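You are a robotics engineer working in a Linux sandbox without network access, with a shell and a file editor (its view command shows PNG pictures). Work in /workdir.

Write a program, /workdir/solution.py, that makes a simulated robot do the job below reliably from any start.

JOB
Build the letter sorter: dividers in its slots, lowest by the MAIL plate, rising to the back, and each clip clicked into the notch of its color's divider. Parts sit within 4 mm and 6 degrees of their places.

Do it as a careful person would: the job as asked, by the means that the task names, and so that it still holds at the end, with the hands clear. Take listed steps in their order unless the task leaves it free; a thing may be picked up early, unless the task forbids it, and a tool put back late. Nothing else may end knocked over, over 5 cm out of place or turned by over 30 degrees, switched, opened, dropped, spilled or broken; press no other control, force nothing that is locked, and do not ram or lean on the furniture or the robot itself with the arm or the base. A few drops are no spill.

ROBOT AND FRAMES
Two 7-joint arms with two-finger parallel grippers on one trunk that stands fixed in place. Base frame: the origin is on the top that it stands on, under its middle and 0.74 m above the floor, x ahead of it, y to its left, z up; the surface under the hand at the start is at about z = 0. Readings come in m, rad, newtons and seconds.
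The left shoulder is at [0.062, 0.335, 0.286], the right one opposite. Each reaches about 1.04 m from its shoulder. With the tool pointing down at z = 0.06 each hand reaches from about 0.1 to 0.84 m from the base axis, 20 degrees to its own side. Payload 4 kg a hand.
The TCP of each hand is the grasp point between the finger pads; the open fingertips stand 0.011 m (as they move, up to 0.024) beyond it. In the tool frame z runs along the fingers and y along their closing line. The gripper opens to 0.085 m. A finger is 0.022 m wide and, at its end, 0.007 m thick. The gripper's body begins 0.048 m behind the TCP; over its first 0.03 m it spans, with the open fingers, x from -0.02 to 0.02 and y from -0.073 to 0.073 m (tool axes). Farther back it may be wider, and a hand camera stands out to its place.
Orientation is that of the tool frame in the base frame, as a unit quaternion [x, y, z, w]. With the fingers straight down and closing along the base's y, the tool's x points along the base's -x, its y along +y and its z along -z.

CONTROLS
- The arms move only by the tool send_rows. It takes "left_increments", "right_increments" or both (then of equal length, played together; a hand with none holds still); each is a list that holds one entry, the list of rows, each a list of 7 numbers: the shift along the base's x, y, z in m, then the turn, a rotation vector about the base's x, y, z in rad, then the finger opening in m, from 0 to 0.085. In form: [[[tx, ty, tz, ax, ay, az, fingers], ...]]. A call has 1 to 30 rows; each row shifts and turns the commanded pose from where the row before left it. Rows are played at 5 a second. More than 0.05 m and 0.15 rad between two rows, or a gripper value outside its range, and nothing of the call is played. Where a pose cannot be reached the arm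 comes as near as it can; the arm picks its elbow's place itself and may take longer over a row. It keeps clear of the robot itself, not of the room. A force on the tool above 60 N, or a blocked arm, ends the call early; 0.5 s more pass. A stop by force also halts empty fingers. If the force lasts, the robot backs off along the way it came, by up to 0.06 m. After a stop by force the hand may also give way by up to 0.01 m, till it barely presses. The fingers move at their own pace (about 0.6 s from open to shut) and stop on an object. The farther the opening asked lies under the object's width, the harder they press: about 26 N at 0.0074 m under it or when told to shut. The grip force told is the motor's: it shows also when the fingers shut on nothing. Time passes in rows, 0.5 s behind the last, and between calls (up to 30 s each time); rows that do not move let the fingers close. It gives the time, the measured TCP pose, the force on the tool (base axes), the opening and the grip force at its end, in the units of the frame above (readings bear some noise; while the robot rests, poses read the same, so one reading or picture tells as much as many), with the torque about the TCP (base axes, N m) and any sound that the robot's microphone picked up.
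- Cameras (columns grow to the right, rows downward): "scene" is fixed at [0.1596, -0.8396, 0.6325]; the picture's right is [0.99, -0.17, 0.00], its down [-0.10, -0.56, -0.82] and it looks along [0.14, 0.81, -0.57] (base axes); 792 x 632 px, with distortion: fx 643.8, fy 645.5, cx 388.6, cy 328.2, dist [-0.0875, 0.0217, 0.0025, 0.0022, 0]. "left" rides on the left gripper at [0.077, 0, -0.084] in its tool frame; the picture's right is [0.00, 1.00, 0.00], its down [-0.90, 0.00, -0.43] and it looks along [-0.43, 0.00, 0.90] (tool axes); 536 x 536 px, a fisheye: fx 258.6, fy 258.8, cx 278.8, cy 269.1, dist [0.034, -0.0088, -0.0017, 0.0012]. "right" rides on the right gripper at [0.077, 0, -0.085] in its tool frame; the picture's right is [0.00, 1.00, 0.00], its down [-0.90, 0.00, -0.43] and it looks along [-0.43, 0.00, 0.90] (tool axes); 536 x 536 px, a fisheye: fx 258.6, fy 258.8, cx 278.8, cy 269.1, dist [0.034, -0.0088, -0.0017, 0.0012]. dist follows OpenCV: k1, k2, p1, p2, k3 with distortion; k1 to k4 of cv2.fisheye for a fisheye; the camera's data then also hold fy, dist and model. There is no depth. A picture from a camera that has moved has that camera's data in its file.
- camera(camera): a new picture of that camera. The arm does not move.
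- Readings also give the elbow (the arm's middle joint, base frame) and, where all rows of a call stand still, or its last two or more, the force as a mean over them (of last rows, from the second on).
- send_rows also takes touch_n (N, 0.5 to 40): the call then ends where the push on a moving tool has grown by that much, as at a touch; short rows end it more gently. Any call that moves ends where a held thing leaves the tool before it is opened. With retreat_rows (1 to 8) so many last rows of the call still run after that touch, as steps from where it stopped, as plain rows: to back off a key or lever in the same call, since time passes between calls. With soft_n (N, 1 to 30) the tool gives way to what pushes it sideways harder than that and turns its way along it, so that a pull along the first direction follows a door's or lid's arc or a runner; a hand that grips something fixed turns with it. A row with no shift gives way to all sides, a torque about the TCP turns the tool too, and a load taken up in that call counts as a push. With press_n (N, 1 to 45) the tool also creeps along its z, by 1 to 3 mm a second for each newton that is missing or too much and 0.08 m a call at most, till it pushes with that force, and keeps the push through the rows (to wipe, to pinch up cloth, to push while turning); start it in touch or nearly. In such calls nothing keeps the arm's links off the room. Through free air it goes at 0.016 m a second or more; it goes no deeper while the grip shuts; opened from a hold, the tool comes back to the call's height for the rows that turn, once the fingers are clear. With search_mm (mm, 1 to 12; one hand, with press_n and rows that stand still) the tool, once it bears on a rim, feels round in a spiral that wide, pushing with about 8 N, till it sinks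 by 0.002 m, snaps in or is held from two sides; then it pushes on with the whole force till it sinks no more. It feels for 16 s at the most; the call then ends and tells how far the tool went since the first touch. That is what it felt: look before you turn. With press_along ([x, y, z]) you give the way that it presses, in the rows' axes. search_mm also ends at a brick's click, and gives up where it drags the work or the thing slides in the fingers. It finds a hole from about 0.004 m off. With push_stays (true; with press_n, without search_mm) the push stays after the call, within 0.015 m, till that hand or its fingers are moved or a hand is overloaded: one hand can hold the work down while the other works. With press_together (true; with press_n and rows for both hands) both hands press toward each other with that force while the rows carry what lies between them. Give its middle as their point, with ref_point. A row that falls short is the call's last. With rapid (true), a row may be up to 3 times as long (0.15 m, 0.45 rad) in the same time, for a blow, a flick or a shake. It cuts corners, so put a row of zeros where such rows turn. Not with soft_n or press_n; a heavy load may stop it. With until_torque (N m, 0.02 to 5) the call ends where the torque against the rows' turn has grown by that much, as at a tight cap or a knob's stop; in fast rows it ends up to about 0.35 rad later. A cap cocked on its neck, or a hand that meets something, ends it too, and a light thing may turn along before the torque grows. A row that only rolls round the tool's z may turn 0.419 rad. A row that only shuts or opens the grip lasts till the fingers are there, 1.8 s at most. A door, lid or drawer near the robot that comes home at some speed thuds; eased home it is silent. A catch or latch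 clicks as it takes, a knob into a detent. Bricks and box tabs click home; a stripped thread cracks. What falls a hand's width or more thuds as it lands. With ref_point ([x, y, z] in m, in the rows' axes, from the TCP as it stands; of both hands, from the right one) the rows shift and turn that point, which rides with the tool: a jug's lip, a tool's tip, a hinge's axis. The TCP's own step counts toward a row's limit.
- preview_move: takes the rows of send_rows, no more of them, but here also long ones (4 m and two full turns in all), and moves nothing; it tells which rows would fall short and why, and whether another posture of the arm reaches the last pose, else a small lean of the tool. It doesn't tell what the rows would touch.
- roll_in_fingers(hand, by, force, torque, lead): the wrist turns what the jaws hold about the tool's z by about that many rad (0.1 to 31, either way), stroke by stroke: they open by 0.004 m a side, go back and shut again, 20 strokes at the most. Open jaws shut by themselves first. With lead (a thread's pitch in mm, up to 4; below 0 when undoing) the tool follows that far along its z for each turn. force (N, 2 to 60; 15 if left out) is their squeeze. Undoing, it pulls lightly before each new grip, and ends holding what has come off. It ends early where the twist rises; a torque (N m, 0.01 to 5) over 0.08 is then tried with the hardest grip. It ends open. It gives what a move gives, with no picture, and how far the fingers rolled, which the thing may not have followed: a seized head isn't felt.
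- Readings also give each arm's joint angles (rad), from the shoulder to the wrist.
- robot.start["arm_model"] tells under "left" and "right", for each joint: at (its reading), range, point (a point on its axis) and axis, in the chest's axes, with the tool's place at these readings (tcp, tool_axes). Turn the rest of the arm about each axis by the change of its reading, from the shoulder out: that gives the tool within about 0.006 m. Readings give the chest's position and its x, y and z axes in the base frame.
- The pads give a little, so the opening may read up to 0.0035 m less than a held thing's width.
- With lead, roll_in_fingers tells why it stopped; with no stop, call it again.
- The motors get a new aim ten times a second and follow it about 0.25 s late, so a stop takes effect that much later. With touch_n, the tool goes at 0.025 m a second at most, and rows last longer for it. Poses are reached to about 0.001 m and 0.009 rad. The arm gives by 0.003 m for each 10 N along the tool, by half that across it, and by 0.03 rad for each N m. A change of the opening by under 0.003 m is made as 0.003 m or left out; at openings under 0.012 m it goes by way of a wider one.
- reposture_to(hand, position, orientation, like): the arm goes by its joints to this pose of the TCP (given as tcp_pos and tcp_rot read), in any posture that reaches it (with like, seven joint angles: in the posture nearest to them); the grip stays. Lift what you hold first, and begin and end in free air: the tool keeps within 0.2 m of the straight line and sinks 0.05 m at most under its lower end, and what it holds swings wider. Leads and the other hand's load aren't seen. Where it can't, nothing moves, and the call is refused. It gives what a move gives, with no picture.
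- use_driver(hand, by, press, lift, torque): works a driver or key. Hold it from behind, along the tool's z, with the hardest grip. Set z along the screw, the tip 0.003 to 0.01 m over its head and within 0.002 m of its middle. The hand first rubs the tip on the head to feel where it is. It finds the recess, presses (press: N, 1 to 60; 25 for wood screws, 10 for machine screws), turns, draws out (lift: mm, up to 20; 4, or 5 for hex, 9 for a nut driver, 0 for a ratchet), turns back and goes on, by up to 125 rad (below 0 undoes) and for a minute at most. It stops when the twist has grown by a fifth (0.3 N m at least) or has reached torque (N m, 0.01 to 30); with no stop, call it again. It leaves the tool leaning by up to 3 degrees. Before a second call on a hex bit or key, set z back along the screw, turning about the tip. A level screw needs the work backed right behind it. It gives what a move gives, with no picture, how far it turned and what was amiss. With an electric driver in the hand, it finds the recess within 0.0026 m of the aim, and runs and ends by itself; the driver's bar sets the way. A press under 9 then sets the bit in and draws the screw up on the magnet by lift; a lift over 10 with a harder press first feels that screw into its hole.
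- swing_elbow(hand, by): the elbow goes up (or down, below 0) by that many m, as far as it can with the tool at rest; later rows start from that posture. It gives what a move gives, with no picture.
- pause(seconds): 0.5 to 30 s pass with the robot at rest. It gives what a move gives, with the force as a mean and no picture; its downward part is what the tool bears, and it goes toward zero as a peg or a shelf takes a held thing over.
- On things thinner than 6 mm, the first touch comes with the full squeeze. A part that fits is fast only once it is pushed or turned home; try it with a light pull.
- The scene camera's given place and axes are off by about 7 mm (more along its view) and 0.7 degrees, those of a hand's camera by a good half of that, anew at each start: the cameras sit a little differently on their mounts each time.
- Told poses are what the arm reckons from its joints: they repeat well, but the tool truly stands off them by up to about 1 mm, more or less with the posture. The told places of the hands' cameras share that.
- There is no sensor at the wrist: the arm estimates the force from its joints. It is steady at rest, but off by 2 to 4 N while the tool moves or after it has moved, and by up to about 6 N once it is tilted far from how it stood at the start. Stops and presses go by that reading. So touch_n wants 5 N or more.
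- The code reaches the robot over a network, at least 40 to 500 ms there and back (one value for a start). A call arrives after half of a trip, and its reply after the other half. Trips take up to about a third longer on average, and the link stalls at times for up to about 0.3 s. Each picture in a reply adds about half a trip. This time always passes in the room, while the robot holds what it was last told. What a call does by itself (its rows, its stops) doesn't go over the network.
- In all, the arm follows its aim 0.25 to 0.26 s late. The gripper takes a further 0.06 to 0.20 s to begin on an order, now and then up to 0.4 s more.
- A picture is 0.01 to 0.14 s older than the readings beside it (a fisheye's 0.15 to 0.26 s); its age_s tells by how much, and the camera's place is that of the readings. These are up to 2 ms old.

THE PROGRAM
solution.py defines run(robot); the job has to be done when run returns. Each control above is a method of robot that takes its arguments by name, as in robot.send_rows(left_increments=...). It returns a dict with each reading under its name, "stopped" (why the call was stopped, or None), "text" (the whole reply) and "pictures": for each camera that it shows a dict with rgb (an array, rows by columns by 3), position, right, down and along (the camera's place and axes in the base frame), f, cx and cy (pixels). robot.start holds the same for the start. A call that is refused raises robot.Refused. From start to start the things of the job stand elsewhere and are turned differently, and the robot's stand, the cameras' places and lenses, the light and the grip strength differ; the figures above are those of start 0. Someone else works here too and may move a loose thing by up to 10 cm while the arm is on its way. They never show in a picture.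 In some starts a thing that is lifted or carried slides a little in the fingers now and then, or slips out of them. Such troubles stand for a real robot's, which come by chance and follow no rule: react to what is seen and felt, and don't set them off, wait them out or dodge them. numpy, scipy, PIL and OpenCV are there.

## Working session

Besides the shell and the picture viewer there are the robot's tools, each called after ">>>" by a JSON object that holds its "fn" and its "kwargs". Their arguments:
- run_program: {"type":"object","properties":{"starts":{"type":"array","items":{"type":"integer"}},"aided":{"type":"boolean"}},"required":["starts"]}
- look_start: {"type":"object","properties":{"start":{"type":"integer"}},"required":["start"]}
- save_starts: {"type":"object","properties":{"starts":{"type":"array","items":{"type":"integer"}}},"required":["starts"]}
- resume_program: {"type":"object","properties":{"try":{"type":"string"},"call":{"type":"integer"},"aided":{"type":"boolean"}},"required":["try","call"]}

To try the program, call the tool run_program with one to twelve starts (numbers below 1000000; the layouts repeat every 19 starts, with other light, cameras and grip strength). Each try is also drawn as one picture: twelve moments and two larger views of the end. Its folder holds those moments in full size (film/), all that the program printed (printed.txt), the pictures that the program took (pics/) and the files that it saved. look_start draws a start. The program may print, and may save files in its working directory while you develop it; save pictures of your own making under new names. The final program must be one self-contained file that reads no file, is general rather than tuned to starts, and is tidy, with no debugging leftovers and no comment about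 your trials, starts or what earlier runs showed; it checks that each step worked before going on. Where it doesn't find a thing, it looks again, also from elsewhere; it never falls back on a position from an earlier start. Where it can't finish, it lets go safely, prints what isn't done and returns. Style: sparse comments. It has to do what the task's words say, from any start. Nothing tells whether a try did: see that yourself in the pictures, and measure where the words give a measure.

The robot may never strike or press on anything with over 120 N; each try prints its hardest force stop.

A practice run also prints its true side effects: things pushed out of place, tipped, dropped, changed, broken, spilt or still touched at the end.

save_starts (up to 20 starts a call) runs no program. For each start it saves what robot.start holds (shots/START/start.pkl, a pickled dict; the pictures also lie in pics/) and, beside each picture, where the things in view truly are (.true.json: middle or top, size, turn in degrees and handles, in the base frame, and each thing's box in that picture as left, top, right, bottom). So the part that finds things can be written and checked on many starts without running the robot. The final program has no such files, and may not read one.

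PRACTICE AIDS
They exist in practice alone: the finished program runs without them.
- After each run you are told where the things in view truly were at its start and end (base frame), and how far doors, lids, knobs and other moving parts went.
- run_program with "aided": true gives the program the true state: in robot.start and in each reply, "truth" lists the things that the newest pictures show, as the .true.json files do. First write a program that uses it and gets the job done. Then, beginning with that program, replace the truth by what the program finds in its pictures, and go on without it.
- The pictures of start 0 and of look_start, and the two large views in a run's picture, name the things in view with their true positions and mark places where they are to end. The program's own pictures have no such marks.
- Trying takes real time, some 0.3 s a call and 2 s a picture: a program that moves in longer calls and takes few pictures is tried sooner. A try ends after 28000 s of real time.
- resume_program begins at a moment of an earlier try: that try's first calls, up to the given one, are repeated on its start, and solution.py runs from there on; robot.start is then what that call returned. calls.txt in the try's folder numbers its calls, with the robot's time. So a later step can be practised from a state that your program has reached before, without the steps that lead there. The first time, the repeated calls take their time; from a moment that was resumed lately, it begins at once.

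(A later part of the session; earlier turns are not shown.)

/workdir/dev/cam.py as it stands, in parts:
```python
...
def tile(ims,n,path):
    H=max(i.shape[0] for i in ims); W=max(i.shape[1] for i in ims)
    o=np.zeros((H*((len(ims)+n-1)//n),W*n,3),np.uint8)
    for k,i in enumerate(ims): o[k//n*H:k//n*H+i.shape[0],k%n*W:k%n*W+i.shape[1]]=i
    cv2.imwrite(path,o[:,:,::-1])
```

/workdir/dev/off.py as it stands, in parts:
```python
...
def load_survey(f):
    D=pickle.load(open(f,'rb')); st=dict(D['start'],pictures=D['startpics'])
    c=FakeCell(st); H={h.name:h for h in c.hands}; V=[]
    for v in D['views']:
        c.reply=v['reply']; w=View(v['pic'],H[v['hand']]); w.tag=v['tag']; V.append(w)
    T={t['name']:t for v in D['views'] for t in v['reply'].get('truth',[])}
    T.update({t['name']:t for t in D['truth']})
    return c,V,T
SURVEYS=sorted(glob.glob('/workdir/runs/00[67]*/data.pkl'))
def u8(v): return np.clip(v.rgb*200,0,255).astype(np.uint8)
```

View /workdir/tmp/a.png

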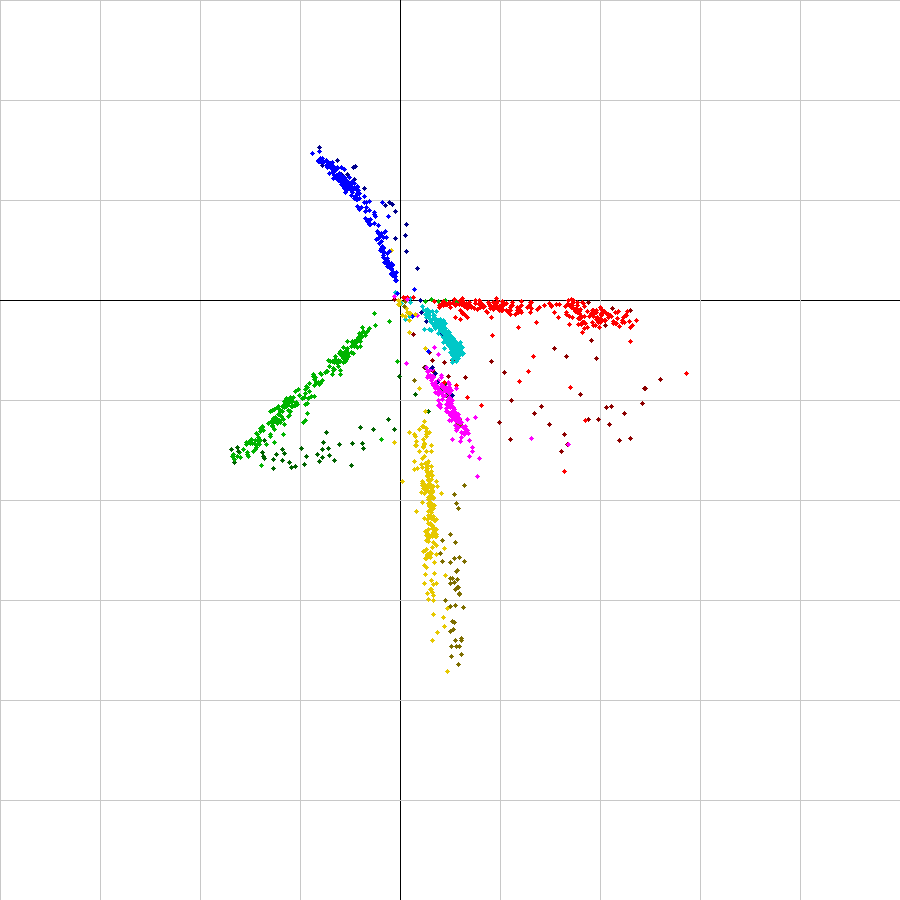

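```bash
cd /workdir; ls -la . src dev runs | head -80; cat src/1_core.py
```

```text
.:
total 56
drwxr-xr-x  9 agent agent  4096 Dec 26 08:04 .
drwxr-xr-x 22 root  root   4096 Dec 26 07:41 ..
drwxr-xr-x  2 agent agent  4096 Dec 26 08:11 dev
drwxr-xr-x  2 agent agent  4096 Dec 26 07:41 pics
drwxr-xr-x 13 agent agent  4096 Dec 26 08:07 runs
drwxr-xr-x 21 agent agent  4096 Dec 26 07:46 shots
-rw-r--r--  1 agent agent 20303 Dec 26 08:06 solution.py
drwxr-xr-x  2 agent agent  4096 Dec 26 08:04 src
drwxr-xr-x  3 agent agent  4096 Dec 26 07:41 start0
drwxr-xr-x  2 agent agent  4096 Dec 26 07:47 tmp

dev:
total 32
drwxr-xr-x 2 agent agent 4096 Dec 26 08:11 .
drwxr-xr-x 9 agent agent 4096 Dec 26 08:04 ..
-rw-r--r-- 1 agent agent 1643 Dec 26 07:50 cam.py
-rw-r--r-- 1 agent agent 1707 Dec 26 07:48 head.py
-rw-r--r-- 1 agent agent 1743 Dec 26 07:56 kin.py
-rw-r--r-- 1 agent agent  944 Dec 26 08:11 off.py
-rw-r--r-- 1 agent agent 1563 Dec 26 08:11 t1.py
-rw-r--r-- 1 agent agent 1881 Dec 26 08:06 t_survey.py

runs:
total 52
drwxr-xr-x 13 agent agent 4096 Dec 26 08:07 .
drwxr-xr-x  9 agent agent 4096 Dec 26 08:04 ..
drwxr-xr-x  3 agent agent 4096 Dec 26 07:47 002_start9
drwxr-xr-x  4 agent agent 4096 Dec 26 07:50 003_start9
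drwxr-xr-x  4 agent agent 4096 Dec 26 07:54 004_start9
drwxr-xr-x  4 agent agent 4096 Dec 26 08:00 005_start9
drwxr-xr-x  4 agent agent 4096 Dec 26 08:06 006_start2
drwxr-xr-x  4 agent agent 4096 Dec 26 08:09 007_start0
drwxr-xr-x  4 agent agent 4096 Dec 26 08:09 007_start11
drwxr-xr-x  4 agent agent 4096 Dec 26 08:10 007_start17
drwxr-xr-x  4 agent agent 4096 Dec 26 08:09 007_start22
drwxr-xr-x  4 agent agent 4096 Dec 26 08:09 007_start4
drwxr-xr-x  4 agent agent 4096 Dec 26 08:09 007_start8

src:
total 36
drwxr-xr-x 2 agent agent  4096 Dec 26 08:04 .
drwxr-xr-x 9 agent agent  4096 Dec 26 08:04 ..
-rw-r--r-- 1 agent agent  7648 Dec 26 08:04 1_core.py
-rw-r--r-- 1 agent agent  5327 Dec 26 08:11 2_view.py
-rw-r--r-- 1 agent agent 10160 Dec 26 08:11 4_hand.py
"""Builds the letter sorter: dividers into the base by height, then each clip onto its divider."""
import itertools

import cv2
import numpy as np
from scipy import ndimage
from scipy.spatial import cKDTree
from scipy.spatial.transform import Rotation

X, Y, Z = np.eye(3)
DOWN = np.diag([-1.0, 1.0, -1.0, 1.0])
COLORS = ("red", "yellow", "green", "blue")

BASE_SIZE = np.array([0.190, 0.122, 0.024])
SLOT_PLACES = (-0.042, -0.014, 0.014, 0.042)
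SLOT_SIZE = (0.1215, 0.0055)
HOLDER_SIZE = np.array([0.150, 0.090, 0.020])
DIVIDER_HEIGHTS = (0.065, 0.081, 0.097, 0.113)
DIVIDER_LENGTH, DIVIDER_THICKNESS = 0.170, 0.004
TONGUE_LENGTH, TONGUE_HEIGHT = 0.120, 0.015
NOTCH_LENGTH, NOTCH_DEPTH = 0.041, 0.006
STRIPE_SPAN, STRIPE_DROP = (0.027, 0.074), (0.004, 0.015)
CLIP_SIZE = np.array([0.040, 0.014, 0.025])
CHANNEL_WIDTH, CHANNEL_DEPTH = 0.005, 0.012

OPEN = 0.085
HOVER = 0.09


class Trouble(Exception):
    """A step did not work out; the caller may look again and retry."""


# ---------------------------------------------------------------- geometry

def frame(rotation=np.eye(3), position=(0, 0, 0)):
    pose = np.eye(4)
    pose[:3, :3], pose[:3, 3] = rotation, position
    return pose


def shift(*vector):
    return frame(position=np.ravel(vector))


def turn(axis, degrees):
    return frame(Rotation.from_rotvec(np.radians(degrees) * np.asarray(axis, float)).as_matrix())


def twist(six):
    return frame(Rotation.from_rotvec(six[3:]).as_matrix(), six[:3])


def carry(pose, points):
    return np.asarray(points) @ pose[:3, :3].T + pose[:3, 3]


def unit(vectors):
    return vectors / (np.linalg.norm(vectors, axis=-1, keepdims=True) + 1e-12)


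def heading(pose):
    return np.degrees(np.arctan2(pose[1, 0], pose[0, 0]))


def rotation_between(a, b):
    return Rotation.from_matrix(b[:3, :3] @ a[:3, :3].T).as_rotvec()


def distance(a, b):
    return np.linalg.norm(a[:3, 3] - b[:3, 3])


inverse = np.linalg.inv


def box_gaps(boxes, points):
    """Signed distance from each point to the nearest box; a box is (pose, size)."""
    gaps = np.full(points.shape[:-1], np.inf)
    for pose, size in boxes:
        over = np.abs((points - pose[:3, 3]) @ pose[:3, :3]) - np.asarray(size) / 2
        gaps = np.minimum(gaps, np.linalg.norm(np.maximum(over, 0), axis=-1) + np.minimum(over.max(-1), 0))
    return gaps


def ball_gaps(centers, radii, others):
    """Smallest gap between each set of balls (sets x balls x 3) and fixed balls (rows of x, y, z, r)."""
    squares = (centers ** 2).sum(-1)[..., None] - 2 * centers @ others[:, :3].T + (others[:, :3] ** 2).sum(-1)
    return (np.sqrt(np.maximum(squares, 0)) - others[:, 3] - radii[:, None]).min((-1, -2))


# ---------------------------------------------------------------- the robot's shape

def fingertip(opening):
    """How far the fingertips stand beyond the TCP."""
    return np.sqrt(0.0575 ** 2 - (opening / 2 - 0.0055) ** 2) - 0.033


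def gripper_balls(opening):
    """Balls (x, y, z, r in the tool frame) that cover the gripper."""
    tip, half = fingertip(opening), opening / 2
    swing = 0.68 - 0.8 * opening / OPEN
    inner, outer = np.array([half + 0.0077, tip - 0.0445]), np.array([half + 0.0257, tip - 0.051])
    crank = np.array([0.0306 + 0.0317 * np.cos(swing), 0.0317 * np.sin(swing) - 0.0835])
    finger = [(x, half + 0.0035, tip - 0.0035 - 0.0065 * k, 0.0036) for x in (-0.008, 0, 0.008) for k in range(6)]
    finger += [(0, half + 0.007, tip - back, 0.007) for back in (0.014, 0.024, 0.034)]
    for a, b, width, count in ((inner, outer, 0.008, 3), (outer, crank, 0.007, 5), (inner, (0.013, -0.078), 0.012, 5)):
        finger += [(x, *point, 0.0075) for point in np.linspace(a, b, count) for x in (-width, width)]
    finger += [(0, 0.018, -0.078, 0.021), (-0.044, 0.009, -0.106, 0.021), (-0.044, 0.009, -0.124, 0.021),
               (0.057, 0.03, -0.152, 0.02)]
    middle = [(0, 0, -0.108, 0.04), (0, 0, -0.14, 0.042), (0.057, 0, -0.152, 0.02), (0.084, 0, -0.098, 0.02)]
    return np.vstack([finger, np.array(finger) * (1, -1, 1, 1), middle])


TRUNK = np.array([(0, 0, z, 0.035) for z in np.arange(0.1, 1.2, 0.04)]
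                 + [(x, 0, 0.05, 0.055) for x in (-0.04, 0, 0.03)])
SIDE_ROOM = 0.62


class Arm:
    """Kinematics of one arm."""

    LINKS = ((0, 1, 4, 0.052), (1, 3, 10, 0.058), (3, 5, 8, 0.05), (5, 6, 5, 0.044))

    def __init__(self, model, chest):
        self.at = np.array(model["at"])
        self.low, self.high = np.array(model["range"]).T
        self.points = np.array(model["point"]) + chest
        self.axes = unit(np.array(model["axis"]))
        self.tool = frame(Rotation.from_matrix(np.array(model["tool_axes"]).T).as_matrix(),
                          np.array(model["tcp"]) + chest)
        self.pedestal = np.array([(*self.points[0, :2], z, 0.05) for z in np.arange(0.02, 0.3, 0.03)])
        self.radii = np.concatenate([[radius] * count for _, _, count, radius in self.LINKS])

    def forward(self, q):
        """Joint points, joint axes and tool poses for rows of joint angles."""
        q = np.atleast_2d(q)
        moved = np.tile(np.eye(4), (len(q), 1, 1))
        points, axes = [], []
        for point, axis, angle in zip(self.points, self.axes, (q - self.at).T):
            points.append(moved[:, :3, :3] @ point + moved[:, :3, 3])
            axes.append(moved[:, :3, :3] @ axis)
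            moved[:, :3, :3] = moved[:, :3, :3] @ Rotation.from_rotvec(angle[:, None] * axis).as_matrix()
            moved[:, :3, 3] = points[-1] - moved[:, :3, :3] @ point
        return np.stack(points, 1), np.stack(axes, 1), moved @ self.tool

    def solve(self, poses, q, steps=22):
        """Joint angles near q that reach the poses, and which of them do."""
        q = np.array(q, float)
        for _ in range(steps):
            points, axes, tools = self.forward(q)
            turns = Rotation.from_matrix(poses[:, :3, :3] @ tools[:, :3, :3].transpose(0, 2, 1)).as_rotvec()
            error = np.hstack([poses[:, :3, 3] - tools[:, :3, 3], 0.3 * turns])
            jacobian = np.concatenate([np.cross(axes, tools[:, None, :3, 3] - points), 0.3 * axes], 2)
            normal = jacobian.transpose(0, 2, 1) @ jacobian + 1e-4 * np.eye(6)
            step = (jacobian @ np.linalg.solve(normal, error[..., None]))[..., 0]
            q += step / np.maximum(1, 2 * np.abs(step).max(1, keepdims=True))
            q[:, ::2] = (q[:, ::2] + np.pi) % (2 * np.pi) - np.pi
            q[:, 1::2] = np.clip(q[:, 1::2], self.low[1::2], self.high[1::2])
        return q, np.linalg.norm(error, axis=1) < 5e-4

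    def seeds(self, poses):
        """Elbow-up guesses with the elbow swung by several amounts: poses x swings x 7."""
        wrist = poses[:, :3, 3] - 0.31 * poses[:, :3, 2] - self.points[1]
        bearing = np.arctan2(wrist[:, 1], wrist[:, 0]) * np.sign(self.axes[0, 2])
        return np.array([[(angle + 0.6 * swing, 0.5, swing, 1.6, -0.5 * swing, 1.1, 0)
                          for swing in (-1.2, -0.6, 0, 0.6, 1.2)] for angle in bearing])

    def link_centers(self, points):
        return np.concatenate([np.linspace(points[:, a], points[:, b], count, axis=1)
                               for a, b, count, _ in self.LINKS], 1)

    def strain(self, q):
        """A cost for postures near a joint's end, near a singularity or with the elbow far out."""
        slack = np.minimum(q - self.low, self.high - q)
        cost = (np.clip(1 - slack / 0.3, 0, None) ** 2).sum(1) + 0.15 * np.abs(q[:, 2])
        cost += np.clip(1 - np.abs(q[:, 5]) / 0.4, 0, None) + np.clip(1 - q[:, 3] / 0.6, 0, None)
        return np.where((slack.min(1) > 0.05) & (q[:, 3] > 0.25), cost, np.inf)
```

```bash
cd /workdir; cat src/2_view.py src/4_hand.py
```

```text
# ---------------------------------------------------------------- pictures

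def camera_pose(picture):
    axes = np.column_stack([picture["right"], picture["down"], picture["along"]])
    return frame(Rotation.from_matrix(axes).as_matrix(), picture["position"])


def behind_balls(eye, points, balls):
    rays = points - eye
    centers = balls[:, :3] - eye
    along = unit(rays) @ centers.T
    aside = (centers ** 2).sum(1) - along ** 2
    nearer = along < np.linalg.norm(rays, axis=1, keepdims=True)
    return ((aside < (balls[:, 3] + 0.001) ** 2) & (along > 0.02) & nearer).any(1)


def behind_boxes(eye, points, boxes):
    hidden = np.zeros(len(points), bool)
    for pose, size in boxes:
        start = (eye - pose[:3, 3]) @ pose[:3, :3]
        rays = (points - eye) @ pose[:3, :3] + 1e-12
        ends = np.array([(sign * np.asarray(size) / 2 - start) / rays for sign in (-1, 1)])
        enter, leave = ends.min(0).max(1), ends.max(0).min(1)
        hidden |= (enter < leave) & (enter > 0) & (enter < 0.985)
    return hidden


class View:
    """A picture of a hand's fisheye camera, balanced so that the desk is white."""

    def __init__(self, picture, hand):
        self.hand = hand
        self.told = camera_pose(picture)
        self.offset = np.eye(4)
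        self.focal = np.array([picture["f"], picture["fy"]])
        self.center = np.array([picture["cx"], picture["cy"]])
        self.distortion = np.r_[picture["dist"][::-1], 1.0]
        self.rgb = picture["rgb"].astype(np.float32)
        self.rgb /= self.white()
        self.opening = hand.width
        self.robot = np.vstack([TRUNK, hand.arm.pedestal, hand.other.balls(loaded=False)])
        self.cover = None

    def white(self):
        pixels = self.rgb[::4, ::4].reshape(-1, 3)
        pale = pixels[pixels.min(1) > 0.72 * pixels.max(1)]
        bright = pale[pale.sum(1) > 0.7 * np.percentile(pale.sum(1), 90)]
        return np.median(bright, 0)

    @property
    def pose(self):
        return self.told @ self.offset @ self.hand.correction

    @property
    def tool(self):
        return self.told @ self.offset @ inverse(self.hand.mount)

    @property
    def eye(self):
        return self.pose[:3, 3]

    def project(self, points):
        pose = self.pose
        local = (points - pose[:3, 3]) @ pose[:3, :3]
        radius = np.hypot(local[..., 0], local[..., 1]) + 1e-12
        angle = np.arctan2(radius, local[..., 2])
        scale = angle * np.polyval(self.distortion, angle ** 2) / radius
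        return local[..., :2] * scale[..., None] * self.focal + self.center

    def sample(self, pixels, image=None):
        pixels = pixels.astype(np.float32)
        return cv2.remap(self.rgb if image is None else image, pixels[..., 0], pixels[..., 1], cv2.INTER_LINEAR)

    def in_picture(self, pixels):
        inside = (pixels > 4).all(-1) & (pixels < np.array(self.rgb.shape[1::-1]) - 5).all(-1)
        return inside & (np.linalg.norm((pixels - self.center) / self.focal, axis=-1) < 1.08)

    def sees(self, points, boxes=()):
        own = carry(inverse(self.tool), np.vstack([self.eye, points]))
        hidden = behind_balls(own[0], own[1:], gripper_balls(self.opening))
        hidden |= behind_balls(self.eye, points, self.robot) | behind_boxes(self.eye, points, boxes)
        return self.in_picture(self.project(points)) & ~hidden

    def open_pixels(self):
        """1 where the picture shows the room rather than the robot."""
        if self.cover is None:
            rows, columns = np.indices(self.rgb.shape[:2])
            self.cover = self.in_picture(np.dstack([columns, rows])).astype(np.float32)
            own = gripper_balls(self.opening)
            balls = np.vstack([np.c_[carry(self.tool, own[:, :3]), own[:, 3]], self.robot])
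            ranges = np.linalg.norm(balls[:, :3] - self.eye, axis=1)
            ahead = (balls[:, :3] - self.eye) @ self.pose[:3, 2] > 0.25 * ranges
            circle = np.exp(1j * np.linspace(0, 2 * np.pi, 12, endpoint=False))
            for ball in balls[ahead & (ranges > 1.8 * balls[:, 3])]:
                a = unit(np.cross(ball[:3] - self.eye, self.pose[:3, 0]))
                b = unit(np.cross(ball[:3] - self.eye, a))
                rim = ball[:3] + (ball[3] + 0.003) * (np.outer(circle.real, a) + np.outer(circle.imag, b))
                cv2.fillConvexPoly(self.cover, self.project(rim).astype(np.int32), 0)
        return self.cover


class Grid:
    """Cells on a level rectangle of the desk."""

    def __init__(self, low, high, step):
        self.low, self.step = np.asarray(low, float), step
        self.xy = np.dstack(np.meshgrid(*(np.arange(a, b, step) for a, b in zip(low, high)), indexing="ij"))

    def seen(self, view, height, image=None):
        """What a view shows at the cells at that height, and where it shows them."""
        pixels = view.project(np.dstack([self.xy, np.full(self.xy.shape[:2], height)]))
        return view.sample(pixels, image), view.sample(pixels, view.open_pixels()) > 0.99

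    def at(self, field, xy):
        index = np.rint((xy - self.low) / self.step).astype(int)
        return field[index[..., 0].clip(0, field.shape[0] - 1), index[..., 1].clip(0, field.shape[1] - 1)]


def chroma(rgb):
    red, green, blue = np.moveaxis(np.log(rgb + 0.03), -1, 0)
    return red - green, blue - green


# ---------------------------------------------------------------- moving a hand

class Hand:
    def __init__(self, name, cell):
        start = cell.robot.start
        self.name, self.cell, self.robot = name, cell, cell.robot
        self.arm = Arm(start["arm_model"][name], np.array(start["chest position"]))
        self.opening = OPEN
        self.held, self.hold = None, None
        self.correction = np.eye(4)
        self.mount = inverse(self.pose) @ camera_pose(start["pictures"][name])

    def reading(self, key):
        return self.cell.reply[f"{self.name}_{key}"]

    @property
    def other(self):
        return next(hand for hand in self.cell.hands if hand is not self)

    @property
    def q(self):
        return np.array(self.reading("joint angles"))

    @property
    def width(self):
        return self.reading("gripper_width")

    @property
    def pose(self):
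        # The joint angles give the orientation more finely than the rounded quaternion does.
        return frame(self.arm.forward(self.q)[2][0, :3, :3], self.reading("tcp_pos"))

    def tool_balls(self, opening=None, load=None):
        balls = gripper_balls(self.width if opening is None else opening)
        if load is None and self.held:
            load = self.held.balls(self.hold)
        return balls if load is None else np.vstack([balls, load])

    def balls(self, loaded=True):
        tool = self.tool_balls() if loaded else gripper_balls(self.width)
        links = self.arm.link_centers(self.arm.forward(self.q)[0])[0]
        return np.vstack([np.c_[carry(self.pose, tool[:, :3]), tool[:, 3]], np.c_[links, self.arm.radii],
                          self.arm.pedestal])

    def room(self, q, tool, boxes, other=None):
        """The least spare room in each posture, beyond the margins kept from the robot itself."""
        points, _, poses = self.arm.forward(q)
        links, radii = self.arm.link_centers(points), self.arm.radii
        fixed = np.vstack([TRUNK, self.other.balls() if other is None else other])
        own = np.vstack([fixed, self.arm.pedestal])
        tips = tool[:, :3] @ poses[:, :3, :3].transpose(0, 2, 1) + poses[:, None, :3, 3]
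        gaps = [tool_room(poses, tool, boxes), ball_gaps(tips, tool[:, 3], own) - 0.012,
                ball_gaps(links[:, 4:-9], radii[4:-9], fixed) - 0.022,
                ball_gaps(links[:, -9:], radii[-9:], own) - 0.024,
                (box_gaps(boxes, links[:, 4:]) - radii[4:]).min(1) - 0.03,
                (SIDE_ROOM - links[..., 1] - radii).min(1)]
        upper_arm = np.linalg.norm(tips[:, :, None] - links[:, None, 4:12], axis=-1) - tool[:, 3, None]
        return np.min(gaps + [upper_arm.min((1, 2)) - 0.075], 0)

    def postures(self, poses, tool, boxes, rise=0.0, other=None, near=None):
        """For each pose the best posture at `rise` above it from which it can be reached, and its cost."""
        seeds = self.arm.seeds(poses)
        count = seeds.shape[1]
        targets = np.repeat(poses, count, 0)
        q, good = self.arm.solve(targets, seeds.reshape(-1, 7))
        cost = np.where(good, 0.0, np.inf)
        for height in np.unique([0, rise / 2, rise]):
            alive = np.flatnonzero(np.isfinite(cost))
            if not len(alive):
                break
            moved, good = self.arm.solve(shift(0, 0, height) @ targets[alive], q[alive], 6)
            good &= np.abs(moved - q[alive]).max(1) < 0.7
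            good &= self.room(moved, tool, boxes, other) > 0
            cost[alive] = np.maximum(cost[alive], np.where(good, self.arm.strain(moved), np.inf))
            q[alive] = moved
        if near is not None:
            cost += 0.12 * np.abs(q - near).max(1)
        best = cost.reshape(-1, count).argmin(1) + count * np.arange(len(poses))
        return q[best], cost[best]

    def passable(self, a, b, tool, boxes):
        q = np.linspace(a, b, 4 + int(np.abs(b - a).max() / 0.06))
        path = self.arm.forward(q)[2][:, :3, 3]
        if np.linalg.norm(path - np.linspace(path[0], path[-1], len(q)), axis=1).max() > 0.17:
            return False
        if path[:, 2].min() < min(path[0, 2], path[-1, 2]) - 0.04:
            return False
        room = self.room(q, tool, boxes)
        away = np.minimum(*(np.linalg.norm(path - end, axis=1) for end in (path[0], path[-1])))
        if (room < min(0, room[0], room[-1]) - 0.002).any():
            return False
        gaps = tool_room(self.arm.forward(q)[2], tool, boxes)
        return bool((gaps >= np.minimum(0.025, min(gaps[0], gaps[-1]) - 0.002 + 0.2 * away)).all())

    def routes(self, goal):
        """Chains of postures to the goal whose straight joint moves touch nothing, shortest first."""
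        tool, boxes, start = self.tool_balls(), self.cell.boxes(but=self.held), self.q
        if self.passable(start, goal, tool, boxes):
            yield [goal]
        seeds, poses = [], []
        for share in (0, 0.5, 1):
            q = start + share * (goal - start)
            pose = self.arm.forward(q)[2][0]
            x, y, z = pose[:3, 3]
            for place in ((x, y, z + 0.06), (x, y, max(z, 0.3)), (x + 0.08, 0.85 * y, max(z, 0.25)),
                          (0.4, 0.7 * y, 0.3), (0.4, 0.5 * (y + self.arm.points[0, 1]), 0.38)):
                seeds.append(q)
                poses.append(frame(pose[:3, :3], place))
        vias, good = self.arm.solve(np.array(poses), seeds)
        vias = vias[good & np.isfinite(self.arm.strain(vias)) & (self.room(vias, tool, boxes) > 0)]
        nodes, known = [start, goal, *vias], {}
        inner = range(2, len(nodes))
        chains = [(0, *middle, 1) for size in (1, 2) for middle in itertools.permutations(inner, size)]
        chains.sort(key=lambda chain: sum(np.abs(nodes[a] - nodes[b]).max() + 0.3 for a, b in zip(chain, chain[1:])))
        for chain in chains:
            for leg in zip(chain, chain[1:]):
                if leg not in known:
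                    known[leg] = self.passable(nodes[leg[0]], nodes[leg[1]], tool, boxes)
                if not known[leg]:
                    break
            else:
                yield [nodes[k] for k in chain[1:]]

    def travel(self, goal):
        """Go to a posture through free air; False where there is no way."""
        for _ in range(3):
            for route in itertools.islice(self.routes(goal), 5):
                done = len(list(itertools.takewhile(self.reposture, route)))
                if done == len(route):
                    return True
                if done:
                    break
            else:
                return False
        return False

    def reposture(self, q):
        pose = self.arm.forward(q)[2][0]
        try:
            self.cell.note(self.robot.reposture_to(
                hand=self.name, position=pose[:3, 3].tolist(), like=q.tolist(),
                orientation=Rotation.from_matrix(pose[:3, :3]).as_quat().tolist()))
        except self.robot.Refused:
            return False
        if self.cell.reply["stopped"]:
            raise Trouble(f"the {self.name} arm was stopped: {self.cell.reply['stopped']}")
        return True

    def rows(self, move, spin=(0, 0, 0), step=0.02):
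        count = int(np.ceil(max(np.linalg.norm(move) / step, np.linalg.norm(spin) / 0.1, 1)))
        return [[*(np.r_[move, spin] / count).tolist(), float(self.opening)]] * count

    def rows_to(self, pose, step=0.02):
        now = self.pose
        return self.rows(pose[:3, 3] - now[:3, 3], rotation_between(now, pose), step)

    def send(self, rows, **options):
        """Play rows; returns why they were stopped, if they were."""
        for first in range(0, len(rows), 30):
            self.cell.note(self.robot.send_rows(**{f"{self.name}_increments": [rows[first:first + 30]]}, **options))
            if self.cell.reply["stopped"]:
                return self.cell.reply["stopped"]
        return None

    def can_reach(self, pose):
        preview = self.robot.preview_move(**{f"{self.name}_increments": [self.rows_to(pose)[:30]]})
        return "fall short" not in preview["text"]

    def move_to(self, pose, step=0.02, **options):
        return self.send(self.rows_to(pose, step), **options)

    def lift(self, height, step=0.02, **options):
        return self.send(self.rows(height * Z, step=step), **options)

    def set_opening(self, opening):
        self.opening = opening
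        self.send(self.rows((0, 0, 0)) * 2)

    def picture(self):
        self.cell.note(self.robot.pause(seconds=0.5))
        return View(self.robot.camera(camera=self.name)["pictures"][self.name], self)

    def look(self, eye, points, spins=range(0, 360, 30)):
        """Bring the camera to `eye` so that it shows the points, and take a picture; None if it can't."""
        eye, points = np.asarray(eye, float), np.atleast_2d(points)
        sight = unit(points.mean(0) - eye)
        lean = np.degrees(np.arccos(-sight[2]))
        tool, poses, costs = self.tool_balls(), [], []
        for spin, share in itertools.product(spins, (0, 0.35, 0.7)):
            pose = turn(unit(np.cross(-Z, sight)), share * lean) @ turn(Z, spin) @ DOWN
            pose[:3, 3] = eye - pose[:3, :3] @ self.mount[:3, 3]
            local = carry(inverse(pose), points)
            rays = unit(carry(inverse(self.mount), local))
            hidden = (rays[:, 2] < 0.56) | behind_balls(self.mount[:3, 3], local, tool)
            if hidden.mean() < 0.3:
                poses.append(pose)
                costs.append(4 * hidden.mean() + share * lean / 100)
        if not poses:
            return None
        q, cost = self.postures(np.array(poses), tool + (0, 0, 0, 0.012), self.cell.boxes(but=self.held), near=self.q)
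        cost += costs
        for k in np.argsort(cost)[:3]:
            if np.isfinite(cost[k]) and self.travel(q[k]):
                return self.picture()
        return None


def tool_room(poses, tool, boxes):
    """The least gap between the tool's balls and the table or the boxes, for each tool pose."""
    centers = tool[:, :3] @ poses[:, :3, :3].transpose(0, 2, 1) + poses[:, None, :3, 3]
    return (np.minimum(box_gaps(boxes, centers), centers[..., 2]) - tool[:, 3]).min(1)
```

```bash
cd /workdir; cat dev/off.py dev/t_survey.py dev/cam.py
```

```text
import glob, pickle, sys, os, json
from cam import tile, grid
for f in sorted(glob.glob('/workdir/src/[1-8]_*.py')): exec(compile(open(f).read(),f,'exec'))
np.set_printoptions(precision=2,suppress=True,linewidth=200)
class FakeRobot:
    class Refused(Exception): pass
class FakeCell:
    def __init__(s,start):
        s.robot=FakeRobot(); s.robot.start=start; s.reply=start; s.hands=[Hand('right',s),Hand('left',s)]
def load_survey(f):
    D=pickle.load(open(f,'rb')); st=dict(D['start'],pictures=D['startpics'])
    c=FakeCell(st); H={h.name:h for h in c.hands}; V=[]
    for v in D['views']:
        c.reply=v['reply']; w=View(v['pic'],H[v['hand']]); w.tag=v['tag']; V.append(w)
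    T={t['name']:t for v in D['views'] for t in v['reply'].get('truth',[])}
    T.update({t['name']:t for t in D['truth']})
    return c,V,T
SURVEYS=sorted(glob.glob('/workdir/runs/00[67]*/data.pkl'))
def u8(v): return np.clip(v.rgb*200,0,255).astype(np.uint8)

import pickle, time
class Cell:
    def __init__(s,robot):
        s.robot=robot; s.reply=robot.start; s.hands=[Hand('right',s),Hand('left',s)]; s.obs=[(shift(0.6,0,0.08),(0.95,2,0.16))]
    def note(s,r): s.prev=s.reply; s.reply=r
    def boxes(s,but=None): return s.obs
def run(robot):
    c=Cell(robot); R,L=c.hands; out=[]
    def look(h,eye,pts,tag,**k):
        t=time.process_time(); t0=c.reply['t']
        v=h.look(eye,pts,**k)
        if not v: print(tag,h.name,np.round(eye,2),v is not None,np.round(h.q,2),'cpu %.1f t %.1f'%(time.process_time()-t,c.reply['t']-t0))
        if v: out.append(dict(tag=tag,hand=h.name,pic=v.raw,prev=c.prev,reply={k:v for k,v in c.reply.items() if k not in('pictures',)}))
    def patch(y): return [(x,y+d,0.03) for x in (0.17,0.28,0.4) for d in (-0.15,0,0.15)]
    for x,y in [(0.42,0.13),(0.27,0.38),(0.42,0.42)]: look(L,(x,y,0.34),patch(y),'survey')
    for x,y in [(0.42,-0.15),(0.42,-0.4),(0.24,-0.38),(0.17,-0.13),(0.18,0.13)]: look(R,(x,y,0.34),patch(y),'survey')
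    tr=robot.camera(camera='right')['truth']
    b=[t for t in tr if t['name']=='letter sorter base'][0]
    B=shift(b['centre'][0],b['centre'][1],0.024)@turn(Z,b['yaw'])
    c.obs=[(shift(t['centre'])@turn(Z,t['yaw']),t['size']) for t in tr if 'divider' in t['name'] or 'base' in t['name']]+[(shift(.42,-.36,.07),(.2,.4,.15))]
    pts=carry(B,[(x,y,0) for x in(-.06,0,.06) for y in (-.042,0,.042)])
    park={'right':((0.4,-0.3,0.34),patch(-.3)),'left':((0.42,0.42,0.34),patch(.42))}
    for h in (R,L):
        for off,sp in [((0,-.11,.16),0),((-.06,0,.17),-90),((0.02,.12,.15),180),((.06,0,.17),90)]:
            look(h,carry(B,off),pts,'calib',spins=[sp-30,sp,sp+30])
        look(h,*park[h.name],'park')
    pickle.dump(dict(start={k:v for k,v in robot.start.items() if k!='pictures'},views=out,truth=tr,startpics=robot.start['pictures']),open('data.pkl','wb'))
import numpy as np, cv2, pickle, json
def project(c,P):
    P=np.asarray(P,float); d=P-np.asarray(c['position'])
    x,y,z=d@np.asarray(c['right']),d@np.asarray(c['down']),d@np.asarray(c['along'])
    k=c['dist']
    if c['model']=='fisheye':
        r=np.hypot(x,y)+1e-12; t=np.arctan2(r,z); t2=t*t
        s=t*(1+t2*(k[0]+t2*(k[1]+t2*(k[2]+t2*k[3]))))/r
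        u,v=x*s,y*s
    else:
        a,b=x/z,y/z; r2=a*a+b*b; s=1+r2*(k[0]+r2*(k[1]+r2*k[4]))
        u=a*s+2*k[2]*a*b+k[3]*(r2+2*a*a); v=b*s+k[2]*(r2+2*b*b)+2*k[3]*a*b
    return np.stack([c['f']*u+c['cx'],c['fy']*v+c['cy']],-1)
def ortho(c,o,ex,ey,w,h,res):
    ex=np.array(ex,float);ey=np.array(ey,float)
    a=np.arange(-w/2,w/2,res); b=np.arange(-h/2,h/2,res)
    P=np.array(o)+a[None,:,None]*ex+b[:,None,None]*ey
    uv=project(c,P).astype(np.float32)
    return cv2.remap(c['rgb'],uv[...,0],uv[...,1],cv2.INTER_CUBIC)
def load(p,cam='right'):
    return pickle.load(open(p,'rb'))['pictures'][cam]
def loadpng(p):
    c=json.load(open(p[:-4]+'.json')); c['rgb']=cv2.imread(p)[:,:,::-1].copy(); return c
def grid(im,res,step=.01):
    im=im.copy(); h,w=im.shape[:2]; s=step/res
    for k in range(-40,41):
        x=int(round(w/2+k*s)); y=int(round(h/2+k*s))
        if 0<=x<w: im[:8,x]=(255,0,255); im[h//2-3:h//2+3,x]=(0,255,255)
        if 0<=y<h: im[y,:8]=(255,0,255); im[y,w//2-3:w//2+3]=(0,255,255)
    return im
def tile(ims,n,path):
    H=max(i.shape[0] for i in ims); W=max(i.shape[1] for i in ims)
    o=np.zeros((H*((len(ims)+n-1)//n),W*n,3),np.uint8)
    for k,i in enumerate(ims): o[k//n*H:k//n*H+i.shape[0],k%n*W:k%n*W+i.shape[1]]=i
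    cv2.imwrite(path,o[:,:,::-1])
```

View /workdir/start0/pics/000_scene.png

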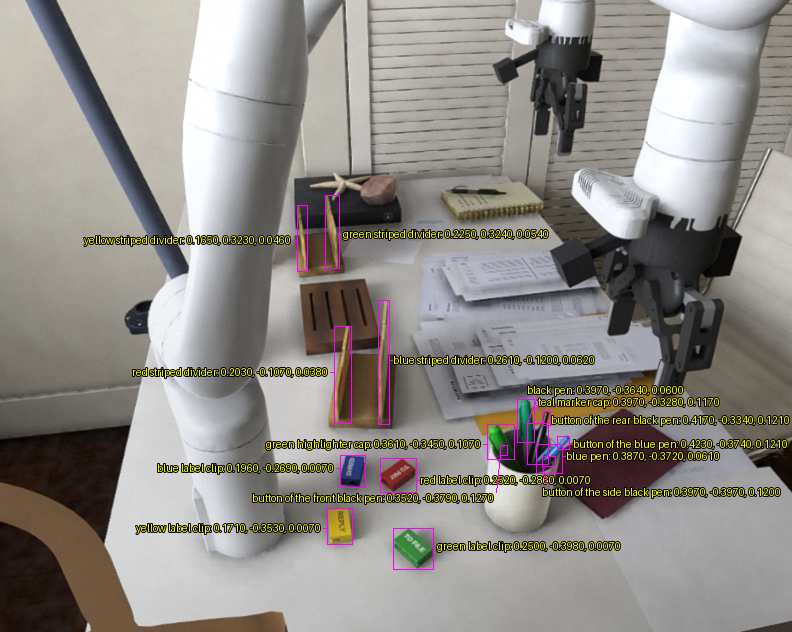

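```bash
cd /workdir; cat > dev/t2.py <<'E'
exec(open('/workdir/dev/off.py').read())
c,V,T=load_survey(SURVEYS[1])
for k,t in T.items(): print(k,{a:b for a,b in t.items() if a!='name'})
tile([u8(v) for v in V if v.tag=='survey'],4,'/workdir/tmp/a.png')
tile([u8(v) for v in V if v.tag=='calib'],4,'/workdir/tmp/b.png')
E
cd dev; python t2.py
```

```text
red striped divider {'centre': [0.203, -0.107, 0.038], 'size': [0.17, 0.004, 0.065], 'yaw': -102.0, 'tilt': 0, 'foot_top_z': [0.005, 0.07]}
yellow striped divider {'centre': [0.165, 0.323, 0.046], 'size': [0.17, 0.004, 0.081], 'yaw': -89.0, 'tilt': 0, 'foot_top_z': [0.005, 0.086]}
green striped divider {'centre': [0.225, 0.324, 0.054], 'size': [0.17, 0.004, 0.097], 'yaw': -89.0, 'tilt': 0, 'foot_top_z': [0.005, 0.102]}
blue striped divider {'centre': [0.261, -0.12, 0.062], 'size': [0.17, 0.004, 0.113], 'yaw': -102.0, 'tilt': 0, 'foot_top_z': [0.005, 0.118]}
red label clip {'centre': [0.252, -0.286, 0.007], 'size': [0.04, 0.014, 0.025], 'yaw': 34.0, 'tilt': 90, 'foot_top_z': [0.0, 0.014]}
yellow label clip {'centre': [0.171, -0.353, 0.007], 'size': [0.04, 0.014, 0.025], 'yaw': 90.0, 'tilt': 90, 'foot_top_z': [0.0, 0.014]}
green label clip {'centre': [0.25, -0.398, 0.007], 'size': [0.04, 0.014, 0.025], 'yaw': 123.0, 'tilt': 90, 'foot_top_z': [0.0, 0.014]}
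blue label clip {'centre': [0.196, -0.269, 0.007], 'size': [0.04, 0.014, 0.025], 'yaw': -107.0, 'tilt': 90, 'foot_top_z': [0.0, 0.014]}
button of the blue pen {'centre': [0.423, -0.374, 0.121], 'moves': 'slides', 'axis': [-0.51, 0.02, -0.86], 'now': -0.0, 'shut_open': [0.0, 0.006]}
button of the side black pen {'centre': [0.397, -0.397, 0.12], 'moves': 'slides', 'axis': [-0.28, 0.44, -0.85], 'now': -0.0, 'shut_open': [0.0, 0.006]}
button of the front black pen {'centre': [0.352, -0.379, 0.127], 'moves': 'slides', 'axis': [0.24, 0.35, -0.9], 'now': -0.0, 'shut_open': [0.0, 0.006]}
button of the rear black pen {'centre': [0.417, -0.334, 0.121], 'moves': 'slides', 'axis': [-0.29, -0.42, -0.86], 'now': -0.0, 'shut_open': [0.0, 0.006]}
teal marker cap {'centre': [0.397, -0.328, 0.117], 'size': [0.015, 0.013, 0.05], 'yaw': -164.0, 'tilt': 22, 'foot_top_z': [0.091, 0.143]}
green highlighter cap {'centre': [0.361, -0.345, 0.107], 'size': [0.016, 0.014, 0.05], 'yaw': -163.0, 'tilt': 24, 'foot_top_z': [0.08, 0.134]}
blue pen {'centre': [0.387, -0.372, 0.061], 'size': [0.01, 0.01, 0.127], 'yaw': 152.0, 'tilt': 30, 'foot_top_z': [0.003, 0.119]}
folded receipt {'centre': [0.548, 0.161, 0.022], 'size': [0.216, 0.094, 0.001], 'yaw': 0.0, 'tilt': 0, 'foot_top_z': [0.021, 0.023]}
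rose quartz stone {'centre': [0.349, 0.507, 0.063], 'size': [0.066, 0.089, 0.057], 'yaw': -85.0, 'tilt': 0, 'foot_top_z': [0.035, 0.092]}
bank notice envelope {'centre': [0.491, -0.108, 0.02], 'size': [0.241, 0.105, 0.002], 'yaw': 179.0, 'tilt': 1, 'foot_top_z': [0.018, 0.022]}
stapled course notes {'centre': [0.473, -0.08, 0.005], 'size': [0.216, 0.279, 0.001], 'yaw': -88.0, 'tilt': 1, 'foot_top_z': [0.003, 0.008]}
stapled loan statement {'centre': [0.485, -0.066, 0.005], 'size': [0.216, 0.279, 0.001], 'yaw': -92.0, 'tilt': 1, 'foot_top_z': [0.003, 0.007]}
labelled envelope {'centre': [0.467, 0.527, 0.001], 'size': [0.241, 0.1, 0.001], 'yaw': -99.0, 'tilt': 1, 'foot_top_z': [0.0, 0.003]}
dried starfish {'centre': [0.284, 0.594, 0.043], 'size': [0.15, 0.158, 0.016], 'yaw': -42.0, 'tilt': 0, 'foot_top_z': [0.035, 0.051]}
near louvred closet door {'centre': [0.545, 0.729, 0.281], 'moves': 'turns', 'axis': [0.0, 0.0, -1.0], 'pivot': [0.308, 0.713, -0.74], 'now': -0.0, 'shut_open': [0.0, 75.0]}
navy box lid {'centre': [0.276, 0.566, 0.019], 'size': [0.224, 0.236, 0.032], 'yaw': -92.0, 'tilt': 0, 'foot_top_z': [0.003, 0.035]}
black pen {'centre': [0.575, 0.53, 0.029], 'size': [0.01, 0.01, 0.127], 'yaw': -66.0, 'tilt': 91, 'foot_top_z': [0.023, 0.035]}
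divider holder {'centre': [0.232, -0.114, 0.01], 'size': [0.15, 0.09, 0.02], 'yaw': -102.0, 'tilt': 0, 'foot_top_z': [0.0, 0.02]}
navy keepsake box {'centre': [0.276, 0.566, 0.016], 'size': [0.216, 0.228, 0.031], 'yaw': -92.0, 'tilt': 0, 'foot_top_z': [0.0, 0.031]}
letter sorter base {'centre': [0.212, 0.09, 0.012], 'size': [0.19, 0.122, 0.024], 'yaw': -90.0, 'tilt': 0, 'foot_top_z': [0.0, 0.024]}
note sheet {'centre': [0.33, 0.337, 0.0], 'corners': [[0.419, 0.352, 0.0], [0.281, 0.413, 0.0], [0.241, 0.321, 0.0], [0.378, 0.261, 0.0]], 'top_z': 0.001, 'own_corners': [[0.281, 0.413, 0.0], [0.241, 0.321, 0.0], [0.378, 0.261, 0.0], [0.419, 0.352, 0.0]], 'lies_open': 1.0}
stapled clinic bill {'centre': [0.515, 0.143, 0.002], 'size': [0.216, 0.279, 0.001], 'yaw': 76.0, 'tilt': 0, 'foot_top_z': [0.002, 0.002]}
```

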